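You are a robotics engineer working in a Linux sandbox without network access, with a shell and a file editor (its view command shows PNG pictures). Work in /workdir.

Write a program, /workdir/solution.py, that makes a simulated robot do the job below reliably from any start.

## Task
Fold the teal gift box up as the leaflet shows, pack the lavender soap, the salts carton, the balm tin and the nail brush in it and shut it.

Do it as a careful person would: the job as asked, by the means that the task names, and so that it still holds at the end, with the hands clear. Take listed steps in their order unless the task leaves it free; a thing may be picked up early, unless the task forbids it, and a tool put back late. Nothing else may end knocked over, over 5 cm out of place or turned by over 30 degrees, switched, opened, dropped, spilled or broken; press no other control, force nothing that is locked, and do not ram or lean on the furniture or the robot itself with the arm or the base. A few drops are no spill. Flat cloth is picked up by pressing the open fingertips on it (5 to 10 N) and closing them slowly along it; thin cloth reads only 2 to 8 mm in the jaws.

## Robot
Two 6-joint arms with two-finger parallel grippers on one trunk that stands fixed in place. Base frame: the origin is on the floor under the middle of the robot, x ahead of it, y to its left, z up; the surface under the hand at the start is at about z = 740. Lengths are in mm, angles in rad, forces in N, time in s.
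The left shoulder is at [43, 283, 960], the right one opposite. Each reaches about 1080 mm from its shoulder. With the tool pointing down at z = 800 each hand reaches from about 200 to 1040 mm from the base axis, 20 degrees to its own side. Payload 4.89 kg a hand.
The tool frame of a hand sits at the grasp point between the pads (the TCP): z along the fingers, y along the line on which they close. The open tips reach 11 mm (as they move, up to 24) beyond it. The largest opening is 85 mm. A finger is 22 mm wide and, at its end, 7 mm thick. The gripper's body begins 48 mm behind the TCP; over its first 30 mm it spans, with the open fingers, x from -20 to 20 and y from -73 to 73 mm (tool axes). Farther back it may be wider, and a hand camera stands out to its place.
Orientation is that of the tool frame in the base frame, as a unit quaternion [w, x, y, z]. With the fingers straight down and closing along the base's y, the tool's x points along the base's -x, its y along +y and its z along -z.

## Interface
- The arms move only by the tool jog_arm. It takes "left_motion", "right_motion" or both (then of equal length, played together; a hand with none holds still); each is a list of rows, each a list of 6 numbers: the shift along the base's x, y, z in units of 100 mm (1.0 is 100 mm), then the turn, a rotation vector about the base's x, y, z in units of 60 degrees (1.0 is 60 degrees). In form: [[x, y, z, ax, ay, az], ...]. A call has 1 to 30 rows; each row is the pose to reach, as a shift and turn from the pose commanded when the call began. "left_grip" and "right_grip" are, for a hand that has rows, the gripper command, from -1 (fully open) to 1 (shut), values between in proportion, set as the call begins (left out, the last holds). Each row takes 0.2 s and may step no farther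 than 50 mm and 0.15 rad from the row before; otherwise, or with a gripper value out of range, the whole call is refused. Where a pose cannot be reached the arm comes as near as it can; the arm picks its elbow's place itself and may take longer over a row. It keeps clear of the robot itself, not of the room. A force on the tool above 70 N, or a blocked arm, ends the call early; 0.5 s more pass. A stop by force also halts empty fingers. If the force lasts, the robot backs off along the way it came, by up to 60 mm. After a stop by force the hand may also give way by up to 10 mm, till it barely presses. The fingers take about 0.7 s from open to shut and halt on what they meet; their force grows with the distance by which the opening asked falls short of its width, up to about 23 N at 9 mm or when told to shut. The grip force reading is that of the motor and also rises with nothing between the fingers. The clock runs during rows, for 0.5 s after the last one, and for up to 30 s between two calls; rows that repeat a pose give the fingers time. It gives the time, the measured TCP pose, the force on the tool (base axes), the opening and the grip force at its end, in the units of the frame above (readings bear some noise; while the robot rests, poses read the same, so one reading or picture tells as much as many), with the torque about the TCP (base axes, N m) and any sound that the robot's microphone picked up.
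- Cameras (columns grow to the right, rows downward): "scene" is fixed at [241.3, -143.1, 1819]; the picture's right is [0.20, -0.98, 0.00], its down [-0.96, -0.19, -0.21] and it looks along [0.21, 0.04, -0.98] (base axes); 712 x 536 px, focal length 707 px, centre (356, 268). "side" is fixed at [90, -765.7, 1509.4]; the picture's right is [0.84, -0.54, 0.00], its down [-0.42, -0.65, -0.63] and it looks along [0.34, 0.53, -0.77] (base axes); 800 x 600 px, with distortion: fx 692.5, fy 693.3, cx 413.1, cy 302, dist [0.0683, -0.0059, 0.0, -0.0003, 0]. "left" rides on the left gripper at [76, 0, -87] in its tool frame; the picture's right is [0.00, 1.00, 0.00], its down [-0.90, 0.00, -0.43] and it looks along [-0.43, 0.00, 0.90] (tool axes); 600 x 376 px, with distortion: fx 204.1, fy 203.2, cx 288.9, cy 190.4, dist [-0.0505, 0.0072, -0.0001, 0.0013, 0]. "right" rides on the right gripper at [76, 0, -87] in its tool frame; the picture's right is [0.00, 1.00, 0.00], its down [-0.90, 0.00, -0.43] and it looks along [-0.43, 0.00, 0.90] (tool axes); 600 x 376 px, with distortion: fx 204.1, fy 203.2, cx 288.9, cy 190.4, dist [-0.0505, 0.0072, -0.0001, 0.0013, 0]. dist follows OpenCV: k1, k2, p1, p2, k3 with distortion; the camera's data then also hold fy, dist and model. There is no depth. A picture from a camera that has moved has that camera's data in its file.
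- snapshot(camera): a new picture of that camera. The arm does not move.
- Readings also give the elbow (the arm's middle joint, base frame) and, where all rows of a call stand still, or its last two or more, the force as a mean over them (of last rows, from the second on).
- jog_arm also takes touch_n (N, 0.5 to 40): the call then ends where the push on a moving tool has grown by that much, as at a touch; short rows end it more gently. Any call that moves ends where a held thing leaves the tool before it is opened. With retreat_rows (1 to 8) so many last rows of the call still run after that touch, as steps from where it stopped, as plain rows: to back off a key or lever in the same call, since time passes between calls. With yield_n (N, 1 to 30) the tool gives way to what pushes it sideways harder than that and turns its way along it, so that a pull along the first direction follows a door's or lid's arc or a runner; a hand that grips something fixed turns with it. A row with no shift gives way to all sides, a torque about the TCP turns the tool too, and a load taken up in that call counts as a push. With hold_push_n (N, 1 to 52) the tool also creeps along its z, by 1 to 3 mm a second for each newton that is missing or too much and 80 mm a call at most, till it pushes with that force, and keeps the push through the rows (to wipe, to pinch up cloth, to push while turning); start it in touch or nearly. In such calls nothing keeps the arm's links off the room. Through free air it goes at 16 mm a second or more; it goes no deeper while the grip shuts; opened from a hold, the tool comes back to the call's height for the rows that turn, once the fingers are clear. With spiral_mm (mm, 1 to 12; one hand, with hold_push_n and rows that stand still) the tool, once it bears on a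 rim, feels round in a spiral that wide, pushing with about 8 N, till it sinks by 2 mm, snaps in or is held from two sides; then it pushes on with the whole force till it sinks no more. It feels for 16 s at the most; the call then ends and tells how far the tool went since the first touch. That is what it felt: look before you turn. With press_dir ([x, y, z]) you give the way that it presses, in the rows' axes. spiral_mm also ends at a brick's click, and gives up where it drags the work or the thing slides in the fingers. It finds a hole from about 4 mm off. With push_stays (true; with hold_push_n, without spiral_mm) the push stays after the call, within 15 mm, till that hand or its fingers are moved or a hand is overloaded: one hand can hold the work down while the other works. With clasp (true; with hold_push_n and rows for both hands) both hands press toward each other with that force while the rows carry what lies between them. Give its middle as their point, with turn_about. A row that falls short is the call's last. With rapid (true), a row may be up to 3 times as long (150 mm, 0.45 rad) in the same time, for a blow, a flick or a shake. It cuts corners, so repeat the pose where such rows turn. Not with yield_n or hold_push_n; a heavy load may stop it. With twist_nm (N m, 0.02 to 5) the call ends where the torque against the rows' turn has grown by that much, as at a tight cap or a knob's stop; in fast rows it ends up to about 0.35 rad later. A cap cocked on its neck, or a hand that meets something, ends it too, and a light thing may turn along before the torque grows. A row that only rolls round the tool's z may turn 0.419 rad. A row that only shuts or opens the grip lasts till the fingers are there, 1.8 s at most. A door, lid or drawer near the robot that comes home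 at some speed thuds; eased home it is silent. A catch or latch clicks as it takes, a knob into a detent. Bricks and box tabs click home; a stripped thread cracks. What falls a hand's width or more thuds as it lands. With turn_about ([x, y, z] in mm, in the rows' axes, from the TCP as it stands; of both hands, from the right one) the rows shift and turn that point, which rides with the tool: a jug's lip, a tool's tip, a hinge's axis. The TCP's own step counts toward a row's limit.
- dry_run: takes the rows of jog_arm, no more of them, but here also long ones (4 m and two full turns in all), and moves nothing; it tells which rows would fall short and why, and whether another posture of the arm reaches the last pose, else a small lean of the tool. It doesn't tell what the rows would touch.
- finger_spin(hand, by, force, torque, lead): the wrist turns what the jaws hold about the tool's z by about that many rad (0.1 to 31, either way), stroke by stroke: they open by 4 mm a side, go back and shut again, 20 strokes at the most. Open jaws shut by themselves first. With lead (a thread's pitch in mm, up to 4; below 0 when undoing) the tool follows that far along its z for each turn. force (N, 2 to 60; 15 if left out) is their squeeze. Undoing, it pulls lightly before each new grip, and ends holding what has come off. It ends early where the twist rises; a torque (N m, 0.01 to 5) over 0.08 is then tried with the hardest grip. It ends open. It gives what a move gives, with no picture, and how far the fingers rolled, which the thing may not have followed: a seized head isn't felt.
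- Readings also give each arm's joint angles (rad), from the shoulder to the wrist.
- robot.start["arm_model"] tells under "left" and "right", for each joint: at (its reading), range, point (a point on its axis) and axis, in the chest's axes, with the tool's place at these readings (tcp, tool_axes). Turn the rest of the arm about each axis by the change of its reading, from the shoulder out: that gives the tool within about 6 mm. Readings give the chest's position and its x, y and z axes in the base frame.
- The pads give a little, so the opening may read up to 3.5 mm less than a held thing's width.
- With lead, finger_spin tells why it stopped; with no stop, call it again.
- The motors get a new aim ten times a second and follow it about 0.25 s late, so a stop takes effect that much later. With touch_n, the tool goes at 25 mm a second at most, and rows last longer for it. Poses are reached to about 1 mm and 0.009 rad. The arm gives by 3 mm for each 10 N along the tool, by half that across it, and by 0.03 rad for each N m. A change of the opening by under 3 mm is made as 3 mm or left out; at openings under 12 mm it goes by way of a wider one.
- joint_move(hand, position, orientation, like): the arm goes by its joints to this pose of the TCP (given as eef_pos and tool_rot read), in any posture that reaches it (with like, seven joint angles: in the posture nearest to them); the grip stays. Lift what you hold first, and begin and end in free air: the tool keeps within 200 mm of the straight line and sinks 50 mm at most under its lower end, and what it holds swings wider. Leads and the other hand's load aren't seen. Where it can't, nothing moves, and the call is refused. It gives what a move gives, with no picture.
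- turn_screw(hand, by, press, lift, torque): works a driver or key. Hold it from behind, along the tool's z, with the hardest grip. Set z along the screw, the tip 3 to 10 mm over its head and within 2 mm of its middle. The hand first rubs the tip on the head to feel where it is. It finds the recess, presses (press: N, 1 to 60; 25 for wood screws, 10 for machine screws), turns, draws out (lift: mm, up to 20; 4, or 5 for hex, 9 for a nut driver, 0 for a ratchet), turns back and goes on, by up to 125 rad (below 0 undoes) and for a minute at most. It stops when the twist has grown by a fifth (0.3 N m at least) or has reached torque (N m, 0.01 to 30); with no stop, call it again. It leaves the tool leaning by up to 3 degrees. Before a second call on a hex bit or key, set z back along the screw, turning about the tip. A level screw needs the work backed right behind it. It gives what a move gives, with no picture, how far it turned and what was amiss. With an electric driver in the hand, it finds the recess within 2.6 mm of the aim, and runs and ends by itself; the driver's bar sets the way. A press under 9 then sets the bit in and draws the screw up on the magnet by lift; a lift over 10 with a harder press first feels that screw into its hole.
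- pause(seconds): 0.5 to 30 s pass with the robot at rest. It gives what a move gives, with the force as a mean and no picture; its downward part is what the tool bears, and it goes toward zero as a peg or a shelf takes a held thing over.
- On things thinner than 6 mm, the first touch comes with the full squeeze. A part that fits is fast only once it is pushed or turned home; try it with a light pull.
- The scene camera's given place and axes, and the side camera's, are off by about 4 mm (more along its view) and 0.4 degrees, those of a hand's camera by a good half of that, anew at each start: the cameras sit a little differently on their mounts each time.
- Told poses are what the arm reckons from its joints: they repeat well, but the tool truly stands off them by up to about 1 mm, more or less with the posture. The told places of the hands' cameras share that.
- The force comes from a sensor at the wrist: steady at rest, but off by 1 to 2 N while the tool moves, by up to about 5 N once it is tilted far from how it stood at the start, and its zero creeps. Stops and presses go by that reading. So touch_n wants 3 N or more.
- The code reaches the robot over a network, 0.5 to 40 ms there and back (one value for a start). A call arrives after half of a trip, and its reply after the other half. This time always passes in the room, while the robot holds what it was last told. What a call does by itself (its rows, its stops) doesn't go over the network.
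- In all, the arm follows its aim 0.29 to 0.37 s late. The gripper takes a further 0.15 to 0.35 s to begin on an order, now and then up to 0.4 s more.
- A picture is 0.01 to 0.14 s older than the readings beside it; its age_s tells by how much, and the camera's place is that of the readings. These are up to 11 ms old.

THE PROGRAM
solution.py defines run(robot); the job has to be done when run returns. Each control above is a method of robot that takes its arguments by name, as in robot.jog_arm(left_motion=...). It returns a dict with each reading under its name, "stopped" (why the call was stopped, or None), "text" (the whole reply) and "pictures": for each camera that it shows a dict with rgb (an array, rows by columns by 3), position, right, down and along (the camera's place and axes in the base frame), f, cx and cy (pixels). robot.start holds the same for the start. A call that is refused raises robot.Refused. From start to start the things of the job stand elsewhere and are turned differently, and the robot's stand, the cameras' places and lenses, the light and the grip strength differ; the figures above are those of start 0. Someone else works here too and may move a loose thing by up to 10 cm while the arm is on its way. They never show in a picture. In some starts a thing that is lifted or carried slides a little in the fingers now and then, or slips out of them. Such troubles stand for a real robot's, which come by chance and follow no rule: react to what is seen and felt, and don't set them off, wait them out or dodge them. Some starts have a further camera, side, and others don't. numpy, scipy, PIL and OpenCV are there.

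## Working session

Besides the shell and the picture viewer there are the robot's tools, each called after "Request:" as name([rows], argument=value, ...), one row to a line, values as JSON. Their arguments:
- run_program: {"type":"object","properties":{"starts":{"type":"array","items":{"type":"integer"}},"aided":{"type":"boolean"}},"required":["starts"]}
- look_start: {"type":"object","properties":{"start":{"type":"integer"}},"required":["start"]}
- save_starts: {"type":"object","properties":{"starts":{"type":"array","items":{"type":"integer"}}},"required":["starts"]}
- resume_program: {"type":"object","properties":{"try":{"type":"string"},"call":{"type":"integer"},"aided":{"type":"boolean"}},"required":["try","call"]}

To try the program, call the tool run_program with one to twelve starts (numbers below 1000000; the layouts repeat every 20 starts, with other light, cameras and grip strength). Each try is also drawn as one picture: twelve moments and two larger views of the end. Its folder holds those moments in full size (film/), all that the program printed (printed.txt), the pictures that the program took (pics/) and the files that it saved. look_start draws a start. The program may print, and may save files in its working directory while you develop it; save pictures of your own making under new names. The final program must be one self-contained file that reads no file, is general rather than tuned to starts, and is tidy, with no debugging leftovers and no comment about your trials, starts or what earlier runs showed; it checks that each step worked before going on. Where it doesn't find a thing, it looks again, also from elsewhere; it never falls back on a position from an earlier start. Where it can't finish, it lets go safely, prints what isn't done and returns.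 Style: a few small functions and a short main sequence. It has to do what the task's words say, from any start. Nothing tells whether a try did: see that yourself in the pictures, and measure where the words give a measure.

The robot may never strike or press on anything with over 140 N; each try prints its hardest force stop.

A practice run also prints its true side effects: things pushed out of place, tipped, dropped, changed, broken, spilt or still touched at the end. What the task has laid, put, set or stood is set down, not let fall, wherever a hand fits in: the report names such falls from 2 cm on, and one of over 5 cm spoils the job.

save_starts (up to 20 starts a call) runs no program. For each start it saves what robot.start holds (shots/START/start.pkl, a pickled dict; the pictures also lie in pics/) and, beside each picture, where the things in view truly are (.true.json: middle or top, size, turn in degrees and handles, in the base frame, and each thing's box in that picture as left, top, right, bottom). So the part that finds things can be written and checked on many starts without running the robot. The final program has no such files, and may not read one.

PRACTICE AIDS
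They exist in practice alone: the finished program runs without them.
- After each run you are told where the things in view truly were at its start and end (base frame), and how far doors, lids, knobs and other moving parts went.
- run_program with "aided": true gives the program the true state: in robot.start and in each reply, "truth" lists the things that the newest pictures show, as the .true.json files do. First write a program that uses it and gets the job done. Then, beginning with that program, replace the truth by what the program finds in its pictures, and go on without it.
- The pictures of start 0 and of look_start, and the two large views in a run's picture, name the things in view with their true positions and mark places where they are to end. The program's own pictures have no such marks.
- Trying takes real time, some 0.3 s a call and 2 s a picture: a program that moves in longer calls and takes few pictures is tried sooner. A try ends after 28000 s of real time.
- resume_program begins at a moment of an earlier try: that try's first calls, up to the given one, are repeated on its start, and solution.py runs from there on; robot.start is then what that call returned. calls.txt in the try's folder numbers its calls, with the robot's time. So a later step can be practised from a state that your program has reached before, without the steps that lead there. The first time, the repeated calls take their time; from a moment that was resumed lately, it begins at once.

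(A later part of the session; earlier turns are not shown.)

```bash
cd /workdir && ls . dev runs && cat dev/core.py
```

```text
.:
dev
last.sh
pics
runs
shots
solution.py
start0
v

dev:
core.py
dbg.py
e1.py
e2.py
e3.py
e4.py
fold.py
geo.py
lib0.py
mock.py

runs:
002_start0
003_start5
004_start12
004_start18
004_start5
005_start18
006_start18
007_start18
008_start0
008_start12
import numpy as np
import cv2
from scipy.spatial.transform import Rotation

TABLE = 740.0
HANDS = ("left", "right")


class Trouble(Exception):
    """A step could not be done."""


def turn(x, y, z):
    return Rotation.from_rotvec(np.radians([x, y, z]))


def reach(opening):
    """How far the fingertips stand beyond the TCP at this opening."""
    return np.sqrt(57.15 ** 2 - (opening / 2 - 4.9) ** 2) - 32.3


def tcp_of(pose):
    """pose: fingertips' x, y, z; the camera's side (deg); the hand's lean to +x and +y (deg); the opening."""
    x, y, z, side, lean_x, lean_y, opening = pose
    rot = turn(-lean_y, lean_x, 0) * turn(0, 0, side - 180) * turn(0, 180, 0)
    return np.array([x, y, z]) - rot.apply([0, 0, reach(opening)]), rot


class Frame:
    """A place on the table, with a heading in degrees."""

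    def __init__(self, x=0.0, y=0.0, yaw=0.0):
        self.origin, self.yaw, self.rot = np.array([x, y, TABLE]), yaw, turn(0, 0, yaw)

    def out(self, points):
        return self.origin + self.rot.apply(points)

    def into(self, points):
        return self.rot.inv().apply(np.asarray(points) - self.origin)

    def pose(self, x, y, z, side, lean_x=0, lean_y=0, opening=0):
        lean = self.rot.apply([lean_x, lean_y, 0])
        return np.array([*self.out([x, y, z]), side + self.yaw, lean[0], lean[1], opening])


class Arms:
    """Moves the hands through lists of poses and keeps the last readings."""

    def __init__(self, robot):
        self.robot, self.reading = robot, robot.start
        self.aim, self.pose = {}, {}
        for hand in HANDS:
            self.resync(hand, 180, self.reading[hand + "_width"])

    def tcp(self, hand):
        w, x, y, z = self.reading[hand + "_tool_rot"]
        return np.array(self.reading[hand + "_eef_pos"], float), Rotation.from_quat([x, y, z, w])

    def tip(self, hand):
        at, rot = self.tcp(hand)
        return at + rot.apply([0, 0, reach(self.reading[hand + "_width"])])

    def force(self, hand):
        return np.array(self.reading[hand + "_wrist_force"], float)

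    def resync(self, hand, side, opening):
        """Takes the measured pose as the commanded one."""
        at, rot = self.aim[hand] = self.tcp(hand)
        up = -rot.apply([0, 0, 1])
        lean = np.degrees(up[:2] / np.sinc(np.arccos(min(up[2], 1)) / np.pi))
        camera = (turn(-lean[1], lean[0], 0).inv() * rot).apply([1, 0, 0])
        side += (np.degrees(np.arctan2(camera[1], camera[0])) - side + 180) % 360 - 180
        self.pose[hand] = np.array([*(at - up * reach(opening)), side, *lean, opening])

    def rows(self, paths, step):
        """Cuts the paths of one or both hands into rows of equal number."""
        rows = {hand: [self.pose[hand]] for hand in paths}
        for i in range(max(map(len, paths.values()))):
            legs = {hand: (rows[hand][-1], path[min(i, len(path) - 1)]) for hand, path in paths.items()}
            count = max(max(np.linalg.norm((b - a)[:3]) / step, np.linalg.norm((b - a)[3:6]) / 7.8, 1)
                        for a, b in legs.values())
            for hand, (a, b) in legs.items():
                rows[hand] += list(np.linspace(a, b, int(np.ceil(count)) + 1)[1:])
        return {hand: r[1:] for hand, r in rows.items()}

    def go(self, step=40, grip=None, touch=None, **paths):
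        """Moves along the given poses, `step` mm a row. Returns True if a touch ended the move."""
        rows = self.rows({hand: np.atleast_2d(path) for hand, path in paths.items()}, step)
        for first in range(0, len(next(iter(rows.values()))), 30):
            call = {"touch_n": touch} if touch else {}
            for hand in rows:
                at, rot = self.aim[hand]
                part = rows[hand][first:first + 30]
                tcps = [tcp_of(pose) for pose in part]
                call[hand + "_motion"] = [[*((p - at) / 100), *((r * rot.inv()).as_rotvec() * 3 / np.pi)] for p, r in tcps]
                call[hand + "_grip"] = max(-1.0, 1 - 2 * rows[hand][-1][6] / 85) if grip is None else grip
                self.aim[hand], self.pose[hand] = tcps[-1], part[-1]
            self.reading = self.robot.jog_arm(**call)
            if self.reading["stopped"]:
                for hand in rows:
                    self.resync(hand, self.pose[hand][3], self.pose[hand][6])
                if touch and "as much as was asked" in self.reading["stopped"]:
                    return True
                raise Trouble("the arm was stopped: " + self.reading["stopped"])
        return False

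    def shifted(self, hand, shift):
        """The hand's commanded pose, shifted along the base's axes."""
        return self.pose[hand] + np.r_[shift, 0, 0, 0, 0]

    def look(self, camera):
        return self.robot.snapshot(camera=camera)["pictures"][camera]
```

```bash
cd /workdir && cat dev/dbg.py dev/fold.py dev/e4.py dev/geo.py && cat last.sh
```

```text
import time
np.set_printoptions(precision=1, suppress=True, linewidth=200)
LOG=open('log.txt','a')
def log(*a):
    LOG.write(' '.join(map(str,a))+'\n'); LOG.flush()
TRUTH={}; FRESH=[]
class Spy:
    def __init__(s,robot):
        s._r=robot; s.start=robot.start; s.n=0; s.note(robot.start)
    def note(s,rep):
        for t in rep.get('truth') or []: TRUTH[t['name']]=t
        FRESH[:]=[t['name'] for t in rep.get('truth') or []]
        ex=[l[:200] for l in rep.get('text','').split('\n') if not l.startswith(('left_','right_','left joints','right joints','chest','clock','stops so','taken'))]
        if ex and s.n: log('   #%d'%s.n,ex)
        return rep
    def __getattr__(s,name):
        def call(**kw):
            s.n+=1
            return s.note(getattr(s._r,name)(**kw))
        return call
def true_box():
    t=TRUTH['teal gift box']; return Frame(t['centre'][0],t['centre'][1],(t['yaw'])%360-180)
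def short(n): return {'back wall':'bw','front wall':'fw','wall top':'top','inner wall':'iw','lid':'lid','lid flap':'flap'}.get(n[14:]) or ''.join(w[0] for w in n.split()[3:])
def angles(): return {short(n):TRUTH[n]['now'] for n in FRESH if 'now' in TRUTH[n]}
def show(arms,box,tag,*hands):
    o=f"[{tag}] #{arms.robot.n} t={arms.reading['clock']}"
    for h in hands:
        o+=f" {h[0]}:{box.into(arms.tip(h))} F{box.rot.inv().apply(arms.force(h))}"
        if arms.reading[h+'_width']>0.5: o+=f" w{arms.reading[h+'_width']}"
    if 'teal gift box' in TRUTH:
        t=TRUTH['teal gift box']
        o+=f" box{box.into(t['centre'])} {t['yaw']%360-180-box.yaw:.0f}"+(f" tilt{t['tilt']:.0f} " if t['tilt'] else ' ')
    o+=' '.join(f"{k}={v:.0f}" for k,v in angles().items() if abs(v)>=1)
    log(o)
def mock_box(f):
    if 'MOCK' in globals(): MOCK.T['teal gift box'].update(centre=[*f.origin[:2],741],yaw=f.yaw+180)


def sin(degrees):
    return np.sin(np.radians(degrees))


def cos(degrees):
    return np.cos(np.radians(degrees))


def press(arms, hand, newtons):
    for _ in range(3):
        missing = newtons - arms.force(hand)[2]
        if abs(missing) < max(2, newtons / 6): return
        arms.go(**{hand: arms.shifted(hand, [0, 0, -missing / 3.0])})

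def holding(box, hand, x, y, z, lean_x=0):
    return box.pose(x, y, z, *((90, lean_x, 20) if hand == 'left' else (270, lean_x, -20)))

def hold(arms, box, hand, x, y, newtons, lean_x=0):
    arms.go(**{hand: [holding(box, hand, x, y, z, lean_x) for z in (75, 14)]})
    arms.go(**{hand: holding(box, hand, x, y, 6.5 - newtons / 2.8, lean_x)}, step=7)
    press(arms, hand, newtons); show(arms, box, 'held', hand)

def park(arms, box, hand, y=None, z=110):
    up = arms.pose[hand].copy(); up[2] = max(up[2], TABLE + 75)
    side = arms.pose[hand][3] - box.yaw
    arms.go(**{hand: [up, box.pose(10, y if y is not None else 170 if hand == 'left' else -200, z, side, 0, 15 if hand == 'left' else -10, up[6])]})

def lift(arms, box, hand, at, hinge, length, side, over, lean):
    def face(u, z, lean=(0, 0)): return box.pose(*at(u + 11, z), side, *lean)
    def arc(a, inset, below): return hinge + length * cos(a) + 1.5*sin(a) - inset, length * sin(a) - below
    arms.go(**{hand: [face(hinge + length + 7, 75), face(hinge + length + 7, 8)]})
    arms.go(**{hand: face(hinge + length + 7, -2)}, step=5); show(arms, box, 'down', hand)
    arms.go(**{hand: face(*arc(0, 6.5, 2.5))}, step=5); show(arms, box, 'preload', hand)
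    arms.go(**{hand: [face(*arc(a, 6.5, 2.5-a/15)) for a in (5, 10, 15, 20, 25, 30)]}); show(arms, box, '30', hand)
    arms.go(**{hand: [face(hinge + length + 6, 20), face(hinge + length + 6, 1.5)]}, step=10); show(arms, box, 'rest', hand)
    arms.go(**{hand: [face(*arc(a, 3, length/5)) for a in (14, 22, 30, 38, 46)]}, step=10); show(arms, box, '46', hand)
    top = length - 12
    arms.go(**{hand: [face(*arc(a, 2, 10), np.multiply(lean,(a-46)/34)) for a in (56, 68, 80)]}, step=10)
    for o in over:
        arms.go(**{hand: face(hinge + 1.5 - (top - 1.5) * np.tan(np.radians(o - 90)) - 2, top, lean)}, step=10); show(arms, box, f'over{o}', hand)
        arms.go(**{hand: face(hinge + 25, top, lean)}, step=15); show(arms, box, 'free', hand)
    arms.go(**{hand: face(hinge + 25, 75, lean)})

def ear(arms, box, hand, sx, sy, side, lean, over):
    def at(a, z):
        off = 1.5 + 7 * abs(cos(a)) + 11 * abs(sin(a))
        r = 38
        return box.pose(sx * (81.5 - r * sin(a) + off * cos(a)), sy * (78.3 + r * cos(a) + off * sin(a)), z, side, *lean)
    arms.go(**{hand: [at(-25, 75), at(-25, 38)]})
    arms.go(**{hand: [at(a, 38) for a in np.linspace(0, over, 8)]}); show(arms, box, f'ear{over}', hand)
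    arms.go(**{hand: [at(65, 38), at(65, 75)]}, step=20); show(arms, box, 'free', hand)

def drag(arms, box, goal):
    arms.go(left=arms.shifted('left', [0, 0, 1075 - arms.pose['left'][2]]), right=arms.shifted('right', [0, 0, 1075 - arms.pose['right'][2]]))
    L = lambda b, z: b.pose(0, 40, z, 150, 0, 10)
    R = lambda b, z: b.pose(20, -190, z, 240, 0, -5)
    arms.go(left=[box.pose(0, 110, 330, 150, 0, 10), L(box, 14)], right=[box.pose(20, -220, 330, 240), R(box, 12)])
    arms.go(left=L(box, 1), right=R(box, 0), step=5); show(arms, box, 'pressed', *HANDS)
    way = [Frame(*(box.origin + (goal.origin - box.origin) * f)[:2], box.yaw * (1 - f)) for f in np.linspace(0, 1, 9)[1:]]
    arms.go(left=[L(b, 1) for b in way], right=[R(b, 0) for b in way], step=12); show(arms, goal, 'dragged', *HANDS)
    arms.go(left=[L(goal, 60), goal.pose(0, 160, 110, 180, 0, 10)], right=R(goal, 75)); mock_box(goal)

def sides(arms, box):
    hold(arms, box, 'right', 0, -25, 38)
    lift(arms, box, 'left', lambda u, z: (u, 35, z), 81.5, 51.1, 180, (90, 105), (0, 18))
    arms.go(left=[box.pose(100, 110, 75, 180, 0, 10), box.pose(-120, 110, 75, 180, 0, 10)])
    lift(arms, box, 'left', lambda u, z: (-u, 35, z), 81.5, 51.1, 180, (106,), (0, 18))
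    park(arms, box, 'right')

def back_ears(arms, box):
    hold(arms, box, 'left', 0, 35, 15)
    ear(arms, box, 'right', -1, -1, 270, (12, -8), 106)
    ear(arms, box, 'right', 1, -1, 270, (0, -15), 106)
    park(arms, box, 'left')

def front_ears(arms, box):
    hold(arms, box, 'right', 0, -25, 30)
    ear(arms, box, 'left', -1, 1, 90, (0, 15), 106)
    ear(arms, box, 'left', 1, 1, 90, (0, 15), 106)

def front(arms, box):
    def face(u, z, lean=0): return box.pose(0, u + 11, z, 90, 0, lean)
    def arc(a, inset, below): return 81.5 + 107.5 * cos(a) + 1.5*sin(a) - inset, 107.5 * sin(a) - below
    arms.go(left=[face(196, 75), face(196, 8)])
    arms.go(left=face(196, -2), step=5); show(arms, box, 'down', 'left')
    arms.go(left=face(*arc(0, 4, 2.5)), step=5); show(arms, box, 'preload', 'left')
    for aa in ((4, 8, 12), (16, 20, 24), (28, 32, 36)):
        arms.go(left=[face(*arc(a, 4+a/15, 2.5-min(a,20)/15)) for a in aa]); show(arms, box, f'{aa}', 'left')
    arms.go(left=[face(197, 40), face(197, 3)], step=15); show(arms, box, 'rest', 'left')
    arms.go(left=[face(*arc(a, 3, 20)) for a in (14, 22, 30, 38, 46)]); show(arms, box, '46', 'left')
    arms.go(left=[face(*arc(a, 3, 15)) for a in (56, 66, 76, 86)]); show(arms, box, '86', 'left')
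    for y, z, lean in ((83, 94, 5), (71, 94, 5), (52, 81, 5), (33, 58, 5), (34.6, 39, 0), (46, 25, 0), (59, 21, 0)):
        arms.go(left=box.pose(0, y, z, 90, 0, lean), step=8); show(arms, box, f'y{y}', 'left')
    arms.go(left=[box.pose(0, 25, 25, 90), box.pose(0, 25, 100, 90)], step=20); show(arms, box, 'free', 'left')
    arms.go(left=box.pose(0, 78, 90, 180, 0, 0, 85)); arms.look('left')
    arms.go(left=box.pose(0, 78, 28, 180, 0, 0, 85), step=20); show(arms, box, 'astride', 'left')
    arms.go(left=[box.pose(0, 78, 14.5, 180, 0, 0, 0)]*6); show(arms, box, 'pinched', 'left')
    arms.go(left=[box.pose(0, 78, 17, 180, 0, 0, 40)]*3+[box.pose(0, 78, 90, 180, 0, 0, 40)]); show(arms, box, 'free', 'left')
def run(robot):
    arms = Arms(Spy(robot)); box = true_box()
    edge = {526:355, 332:205, 458:305, 344:205, 461:255,447:255,391:205}[int(box.origin[0])]
    drag(arms, box, Frame(edge + 152, box.origin[1] - 20, 0)); arms.look('left'); box = true_box()
    sides(arms, box); arms.go(left=box.pose(0,60,150,180,0,0)); arms.look('left'); show(arms, box, 'SIDES'); box = true_box(); park(arms, box, 'left')
    back_ears(arms, box); arms.look('left'); show(arms, box, 'BACK EARS'); box = true_box()
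    front_ears(arms, box); park(arms, box, 'right'); arms.go(left=box.pose(0,30,150,90,0,0)); arms.look('left'); show(arms, box, 'EARS'); box = true_box(); park(arms, box, 'left')
    hold(arms, box, 'right', 0, -25, 30)
    front(arms, box); park(arms, box, 'right'); arms.look('left'); arms.look('scene'); show(arms, box, 'FRONT')
import json,numpy as np,pickle,cv2
from collections import defaultdict
np.set_printoptions(precision=1,suppress=True)
D=defaultdict(list)
def truth(s):
    T={}
    for c in ['scene','side','left','right']:
        for t in json.load(open(f'/workdir/shots/{s}/pics/000_{c}.true.json'))['things']: T[t['name']]=t
    return T
def proj(p,P):
    P=P-p['position']
    x=P@p['right'];y=P@p['down'];z=P@p['along']
    x=x/z;y=y/z
    if 'dist' in p:
        k1,k2,p1,p2,k3=p['dist'];r2=x*x+y*y;d=1+k1*r2+k2*r2*r2+k3*r2**3
        x,y=x*d+2*p1*x*y+p2*(r2+2*x*x),y*d+p1*(r2+2*y*y)+2*p2*x*y
    return x*p['f']+p['cx'],y*p.get('fy',p['f'])+p['cy']
def rect(p,O,U,V,W,H,sc):
    u,v=np.meshgrid(np.arange(int(W*sc))/sc,np.arange(int(H*sc))/sc)
    x,y=proj(p,O+u[...,None]*U+v[...,None]*V)
    return cv2.remap(p['rgb'][:,:,::-1],x.astype('f4'),y.astype('f4'),cv2.INTER_CUBIC)
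def loadpic(f):
    p=json.load(open(f[:-4]+'.json'))
    p={k:(np.array(v) if isinstance(v,list) else v) for k,v in p.items()}
    p['rgb']=cv2.imread(f)[:,:,::-1]
    return p
if __name__=='__main__':
  for s in range(20):
    T=truth(s); b=T['teal gift box']; a=np.radians(b['yaw']-180)
    R=np.array([[np.cos(a),np.sin(a),0],[-np.sin(a),np.cos(a),0],[0,0,1]])
    for n,t in T.items():
        if 'pivot' in t and 'gift' in n:
            D[n].append(np.r_[R@(np.array(t['centre'])-b['centre']),R@(np.array(t['pivot'])-b['centre'])])
  for n,v in D.items(): print(n,len(v),np.mean(v,0),np.std(v,0))
#!/bin/bash
n=$(ls runs | tail -1 | cut -d_ -f1)
for d in runs/${n}_*; do echo "== $d"; cat $(find $d -name log.txt); done; date
```

```bash
cd /workdir && cat dev/mock.py
```

```text
"""Kinematic stand-in: python3 dev/mock.py START [file]; reports reach, joint limits, clearances."""
import sys,pickle,json,os,runpy,copy,numpy as np
from scipy.spatial.transform import Rotation as Ro
sys.path.insert(0,os.path.dirname(__file__)); from geo import truth
EDGE={0:305,1:205,2:355,3:305,4:255,5:355,6:205,7:255,8:305,9:255,10:205,11:255,12:205,13:205,14:255,15:205,16:255,17:205,18:355,19:255}
IDX=[0,1,3,4,5,6]
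class Arm:
    def __init__(s,m):
        s.at=np.array(m['at'])[IDX]; s.rng=np.array(m['range'])[IDX]
        s.pt=np.array(m['point'])[IDX]+[0,0,960]; s.ax=np.array(m['axis'])[IDX]; s.ax/=np.linalg.norm(s.ax,axis=1)[:,None]
        s.tcp=np.array(m['tcp'])+[0,0,960]; s.R=Ro.from_matrix(np.array(m['tool_axes']).T).as_matrix(); s.q=s.at.copy()
    def fk(s,q):
        R=np.eye(3);t=np.zeros(3);P=[];A=[]
        for p,a,d in zip(s.pt,s.ax,q-s.at):
            P.append(R@p+t);A.append(R@a)
            Ri=Ro.from_rotvec(a*d).as_matrix(); t=R@(p-Ri@p)+t; R=R@Ri
        return R@s.tcp+t,R@s.R,np.array(P),np.array(A)
    def ik(s,p,R):
        q=s.q.copy()
        for i in range(30):
            x,Rx,P,A=s.fk(q); e=np.r_[p-x,300*Ro.from_matrix(R@Rx.T).as_rotvec()]
            if np.linalg.norm(e)<.05:break
            J=np.vstack([np.cross(A,x-P).T,300*A.T]); q=np.clip(q+np.linalg.solve(J.T@J+25*np.eye(6),J.T@e),*s.rng.T)
        s.q=q; return np.linalg.norm(e)
    def balls(s,w):
        x,R,P,A=s.fk(s.q); B=[];N=[]
        def cap(n,a,b,r):
            k=int(np.linalg.norm(b-a)/(r*.6))+2
            for u in np.linspace(0,1,k): B.append([*(a+(b-a)*u),r]);N.append(n)
        T=lambda *v:x+R@np.array(v,float)
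        W=T(0,0,-242); w1=P[4]; ax=(P[3]-w1)/np.linalg.norm(P[3]-w1)
        cap('upper',P[1],P[2]-ax*131,54); cap('elbow',P[2]-ax*160,P[2]+ax*10,58); cap('fore',P[2],P[3],42)
        cap('w1',P[3]+ax*15,w1,42); cap('w2',w1+(w1-W)*.2,W,42); cap('w3',T(0,0,-260),T(0,0,-110),42)
        cap('cam',T(76,0,-100),T(76,0,-100),29); cap('mount',T(30,0,-130),T(70,0,-115),12)
        e=np.sqrt(57.15**2-(w/2-4.9)**2)-32.3; o=48+w/85*8
        cap('body',T(0,-o,-66),T(0,o,-66),20); cap('body',T(0,-25,-90),T(0,25,-90),28)
        for g in(-1,1):
            cap('link',T(0,g*o,-60),T(0,g*(w/2+12),e-42),14); cap('finger',T(0,g*(w/2+4),e-40),T(0,g*(w/2+3),e-8),9)
        return np.array(B),N
class Refused(Exception):pass
class Mock:
    Refused=Refused
    def __init__(s,n):
        s.start=pickle.load(open(f'/workdir/shots/{n}/start.pkl','rb')); s.T=truth(n); s.start['truth']=list(s.T.values()); s.edge=EDGE[n]
        s.a={h:Arm(s.start['arm_model'][h]) for h in('left','right')}; s.rd={k:v for k,v in s.start.items() if k not in('pictures','arm_model')}
        s.cmd={h:(np.array(s.rd[h+'_eef_pos']),Ro.from_quat(np.roll(s.rd[h+'_tool_rot'],-1))) for h in s.a}; s.n=0; s.warn=20
    def room(s,B,N):
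        e=s.edge; p=B[:,:3]; r=B[:,3]; out={}
        def seg(a,b):
            a=np.array(a,float);d=np.array(b)-a;q=p[:,[0,2]]-a;u=np.clip(q@d/(d@d),0,1);return np.linalg.norm(q-u[:,None]*d,axis=1)
        out['boat']=seg((e+545,740),(e+405,1005))-r; out['gift']=seg((e+335,740),(e+470,1005))-r
        arm=np.array([n in('upper',) for n in N]); fin=np.array([n in('finger','link') for n in N])
        out['trunk']=np.where(arm,999,np.hypot(np.maximum(p[:,0]-162,0),np.maximum(p[:,2]-797,0))-r)
        out['table']=np.where(fin,999,p[:,2]-740-r)
        return {k:(v.min(),N[v.argmin()]) for k,v in out.items()}
    def jog_arm(s,**k):
        s.n+=1; H=[h for h in s.a if h+'_motion' in k]; n=len(k[H[0]+'_motion']); assert 1<=n<=30 and all(len(k[h+'_motion'])==n for h in H)
        json.dumps(k); worst={}; c0=dict(s.cmd)
        for h in H:
            if h+'_grip' in k: assert -1<=k[h+'_grip']<=1; s.rd[h+'_width']=round(42.5*(1-k[h+'_grip']),1)
        for i in range(n):
            for h in H:
                r=np.array(k[h+'_motion'][i]); p=c0[h][0]+r[:3]*100; R=Ro.from_rotvec(r[3:]*np.pi/3)*c0[h][1]
                assert np.linalg.norm(p-s.cmd[h][0])<=50,('step',s.n,i,p-s.cmd[h][0]); assert (R*s.cmd[h][1].inv()).magnitude()<=.15,('turn',s.n,i)
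                s.cmd[h]=(p,R); err=s.a[h].ik(p,R.as_matrix())
                if err>1: worst[h+' UNREACHED']=(-err,str(s.a[h].q.round(2)))
                if abs(np.sin(s.a[h].q[4]))<.3: worst[h+' wrist singular']=(0,str(s.a[h].q.round(2)))
            b={h:s.a[h].balls(s.rd[h+'_width']) for h in s.a}; (L,NL),(Rr,NR)=b['left'],b['right']
            D=np.linalg.norm(L[:,None,:3]-Rr[None,:,:3],axis=2)-L[:,None,3]-Rr[None,:,3]; u,v=np.unravel_index(D.argmin(),D.shape)
            cand={'arms':(D.min(),NL[u]+'/'+NR[v])}
            for h in H: cand.update({h[0]+'-'+kk:vv for kk,vv in s.room(*b[h]).items()})
            for kk,vv in cand.items():
                if vv[0]<worst.get(kk,(s.warn,))[0]: worst[kk]=vv
        if worst:
            f=sys._getframe(1); st=[]
            while f:
                if f.f_code.co_filename.endswith(FILE) and f.f_code.co_name not in('go','call'): st.append(f'{f.f_code.co_name}:{f.f_lineno}')
                f=f.f_back
            print(f'#{s.n}',st[:3],{kk:f'{v[0]:.0f} {v[1]}' for kk,v in worst.items()})
        for h in s.a:
            s.rd[h+'_eef_pos']=list(s.cmd[h][0]); s.rd[h+'_tool_rot']=list(np.roll(s.cmd[h][1].as_quat(),1))
            w=s.rd[h+'_width']; z=(s.cmd[h][0]+s.cmd[h][1].apply([0,0,np.sqrt(57.15**2-(w/2-4.9)**2)-32.3]))[2]
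            s.rd[h+'_wrist_force']=[0,0,max(0,(745-z)*3.)]
        s.rd['clock']=round(s.rd['clock']+.5+.2*n,1); s.rd['text']=''; s.rd['truth']=list(s.T.values())
        return copy.deepcopy(s.rd)
    def pause(s,seconds): s.rd['clock']+=seconds; return copy.deepcopy(s.rd)
    def snapshot(s,camera): s.n+=1; return {'pictures':{camera:s.start['pictures'][camera]},'text':'','stopped':None,'truth':list(s.T.values())}
if __name__=='__main__':
    FILE=sys.argv[2] if len(sys.argv)>2 else 'solution.py'
    os.makedirs('/tmp/mock',exist_ok=True); path=os.path.abspath(FILE); os.chdir('/tmp/mock')
    for n in sys.argv[1].split(','):
        m=Mock(int(n)); print('--- start',n); runpy.run_path(path,init_globals={'MOCK':m})['run'](m); print('calls',m.n,'time',m.rd['clock'])
```

```bash
cd /workdir && cat dev/core.py dev/dbg.py dev/fold.py dev/e4.py > solution.py && python3 dev/mock.py 0,12
```

```text
--- start 0
#77 ['front:244', 'run:257'] {'arms': '19 w3/w3'}
calls 85 time 113.6
--- start 12
#77 ['front:244', 'run:257'] {'arms': '19 w3/w3'}
calls 85 time 114.2
```

View /workdir/start0/pics/000_scene.png

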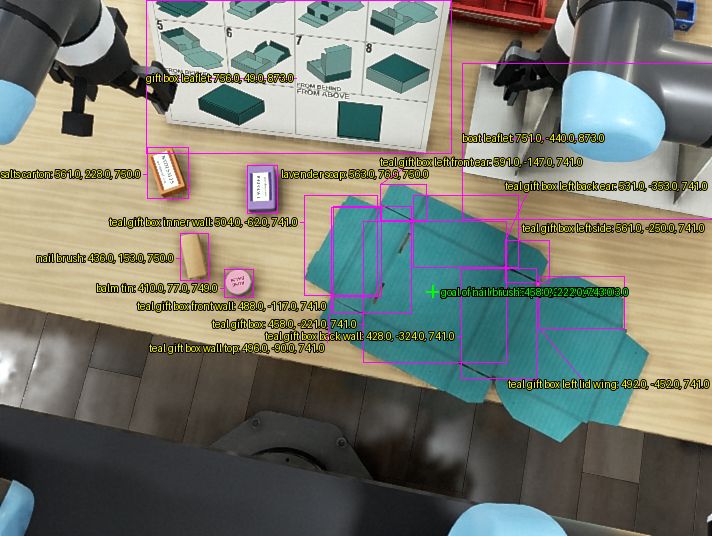

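Request:
run_program(starts=[0,12], aided=true)

```text
start 0: the program ran to its end; ended at 131 s after 85 calls; force stops 0; side effects: none; picture: runs/009_start0/film.png
truly, at the start (base frame, mm): teal gift box middle [458.0, -221.0, 741.0], turned 164.0 degrees; lavender soap middle [563.0, 76.0, 750.0], turned 14.0 degrees; teal gift box inside top [458.0, -222.0, 743.0], turned 164.0 degrees; salts carton middle [561.0, 228.0, 750.0], turned -148.0 degrees; balm tin middle [410.0, 77.0, 749.0], turned 114.0 degrees; nail brush middle [436.0, 153.0, 750.0], turned -154.0 degrees; gift box leaflet middle [756.0, 49.0, 873.0], turned -86.0 degrees; boat leaflet middle [751.0, -440.0, 873.0], turned 90.0 degrees; teal gift box left side middle [561.0, -250.0, 741.0], turned to -0.0 degrees (shut 90.0, open 0.0); teal gift box left back ear middle [531.0, -353.0, 741.0], turned to 0.0 degrees (shut 90.0, open 0.0); teal gift box left front ear middle [591.0, -147.0, 741.0], turned to -0.0 degrees (shut 90.0, open 0.0); teal gift box back wall middle [428.0, -324.0, 741.0], turned to -0.0 degrees (shut 90.0, open 0.0); teal gift box left lid wing middle [492.0, -452.0, 741.0], turned to 0.0 degrees (shut 90.0, open 0.0); teal gift box inner wall middle [504.0, -62.0, 741.0], turned to -0.0 degrees (shut 90.0, open 0.0); teal gift box front wall middle [488.0, -117.0, 741.0], turned to -0.0 degrees (shut 90.0, open 0.0); teal gift box wall top middle [496.0, -90.0, 741.0], turned to -0.0 degrees (shut 90.0, open 0.0)
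truly, at the end (base frame, mm): teal gift box middle [463.0, -241.0, 742.0], turned 176.0 degrees; lavender soap middle [563.0, 76.0, 750.0], turned 14.0 degrees; teal gift box inside top [463.0, -242.0, 743.0], turned 176.0 degrees; salts carton middle [561.0, 228.0, 750.0], turned -148.0 degrees; balm tin middle [410.0, 77.0, 749.0], turned 114.0 degrees; nail brush middle [436.0, 153.0, 750.0], turned -154.0 degrees; teal gift box front wall middle [471.0, -134.0, 743.0], turned to 2.6 degrees (shut 90.0, open 0.0); teal gift box wall top middle [473.0, -105.0, 744.0], turned to -0.4 degrees (shut 90.0, open 0.0); teal gift box lid middle [447.0, -449.0, 741.0], turned to 0.0 degrees (shut 90.0, open 0.0); teal gift box inner wall middle [475.0, -76.0, 744.0], turned to -1.4 degrees (shut 90.0, open 0.0); teal gift box right front ear middle [371.0, -126.0, 759.0], turned to -1.5 degrees (shut 90.0, open 0.0); teal gift box left front ear middle [570.0, -141.0, 760.0], turned to -1.5 degrees (shut 90.0, open 0.0); teal gift box right side middle [364.0, -233.0, 760.0], turned to 45.9 degrees (shut 90.0, open 0.0); teal gift box left side middle [561.0, -248.0, 760.0], turned to 46.9 degrees (shut 90.0, open 0.0); teal gift box left lid wing middle [543.0, -460.0, 742.0], turned to 0.1 degrees (shut 90.0, open 0.0); teal gift box back wall middle [455.0, -348.0, 741.0], turned to -0.0 degrees (shut 90.0, open 0.0)
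truly, parts that move: teal gift box left side turns from 90 (shut) to 0 (open) degrees: -0 at the start, -0 to 106 on the way, 46.9 at the end; teal gift box left back ear turns from 90 (shut) to 0 (open) degrees: 0 at the start, -1.5 to 0 on the way, -1.1 at the end; teal gift box left front ear turns from 90 (shut) to 0 (open) degrees: -0 at the start, -2 to -0 on the way, -1.5 at the end; teal gift box back wall turns from 90 (shut) to 0 (open) degrees: -0 at the start, -0 to -0 on the way, -0 at the end; teal gift box left lid wing turns from 90 (shut) to 0 (open) degrees: 0 at the start, 0 to 0.1 on the way, 0.1 at the end; teal gift box inner wall turns from 90 (shut) to 0 (open) degrees: -0 at the start, -1.4 to 12.2 on the way, -1.4 at the end; teal gift box front wall turns from 90 (shut) to 0 (open) degrees: -0 at the start, -0 to 11.8 on the way, 2.6 at the end; teal gift box wall top turns from 90 (shut) to 0 (open) degrees: -0 at the start, -0.4 to 13.2 on the way, -0.4 at the end

start 12: the program ran to its end; ended at 138 s after 88 calls; force stops 0; side effects: none; picture: runs/009_start12/film.png
truly, at the start (base frame, mm): teal gift box middle [332.0, -205.0, 741.0], turned 175.0 degrees; lavender soap middle [485.0, 184.0, 750.0], turned -102.0 degrees; teal gift box inside top [332.0, -206.0, 743.0], turned 175.0 degrees; salts carton middle [384.0, 204.0, 750.0], turned 163.0 degrees; balm tin middle [277.0, 190.0, 749.0], turned 50.0 degrees; nail brush middle [439.0, 45.0, 750.0], turned 36.0 degrees; boat leaflet middle [651.0, -440.0, 873.0], turned 90.0 degrees; teal gift box left side middle [439.0, -214.0, 741.0], turned to -0.0 degrees (shut 90.0, open 0.0); gift box leaflet middle [656.0, 26.0, 873.0], turned -90.0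 degrees; teal gift box left back ear middle [430.0, -320.0, 741.0], turned to 0.0 degrees (shut 90.0, open 0.0); teal gift box left front ear middle [447.0, -106.0, 741.0], turned to -0.0 degrees (shut 90.0, open 0.0); boat hull middle [855.0, -220.0, 764.0], turned 90.0 degrees; teal gift box left lid wing middle [411.0, -424.0, 741.0], turned to 0.0 degrees (shut 90.0, open 0.0); teal gift box back wall middle [323.0, -312.0, 741.0], turned to -0.0 degrees (shut 90.0, open 0.0); boat funnel middle [905.0, 115.0, 762.0], turned 90.0 degrees; teal gift box front wall middle [341.0, -98.0, 741.0], turned to -0.0 degrees (shut 90.0, open 0.0)
truly, at the end (base frame, mm): teal gift box middle [357.0, -224.0, 742.0], turned 180.0 degrees; lavender soap middle [485.0, 184.0, 750.0], turned -102.0 degrees; teal gift box inside top [357.0, -226.0, 743.0], turned 180.0 degrees; salts carton middle [384.0, 204.0, 750.0], turned 163.0 degrees; balm tin middle [277.0, 190.0, 749.0], turned 50.0 degrees; nail brush middle [439.0, 45.0, 750.0], turned 36.0 degrees; teal gift box front wall middle [358.0, -117.0, 743.0], turned to 2.8 degrees (shut 90.0, open 0.0); teal gift box wall top middle [358.0, -88.0, 744.0], turned to -1.5 degrees (shut 90.0, open 0.0); teal gift box inner wall middle [358.0, -60.0, 744.0], turned to -1.4 degrees (shut 90.0, open 0.0); teal gift box lid middle [355.0, -433.0, 741.0], turned to -0.0 degrees (shut 90.0, open 0.0); teal gift box left front ear middle [465.0, -117.0, 742.0], turned to -0.0 degrees (shut 90.0, open 0.0); teal gift box right front ear middle [251.0, -116.0, 742.0], turned to 0.0 degrees (shut 90.0, open 0.0); teal gift box left lid wing middle [452.0, -437.0, 742.0], turned to 0.0 degrees (shut 90.0, open 0.0); teal gift box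 back wall middle [356.0, -331.0, 742.0], turned to 0.0 degrees (shut 90.0, open 0.0); teal gift box lid flap middle [355.0, -531.0, 742.0], turned to 0.0 degrees (shut 90.0, open 0.0); teal gift box left side middle [464.0, -225.0, 742.0], turned to 0.1 degrees (shut 90.0, open 0.0)
truly, parts that move: teal gift box left side turns from 90 (shut) to 0 (open) degrees: -0 at the start, -0 to 0.1 on the way, 0.1 at the end; teal gift box left back ear turns from 90 (shut) to 0 (open) degrees: 0 at the start, 0 to 0 on the way, 0 at the end; teal gift box left front ear turns from 90 (shut) to 0 (open) degrees: -0 at the start, -0 to -0 on the way, -0 at the end; teal gift box left lid wing turns from 90 (shut) to 0 (open) degrees: 0 at the start, 0 to 0 on the way, 0 at the end; teal gift box back wall turns from 90 (shut) to 0 (open) degrees: -0 at the start, -0 to -0 on the way, 0 at the end; teal gift box front wall turns from 90 (shut) to 0 (open) degrees: -0 at the start, -0 to 12.5 on the way, 2.8 at the end; teal gift box lid turns from 90 (shut) to 0 (open) degrees: 0 at the start, 0 to 0 on the way, -0 at the end; teal gift box wall top turns from 90 (shut) to 0 (open) degrees: -0 at the start, -1.5 to 12.5 on the way, -1.5 at the end
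```

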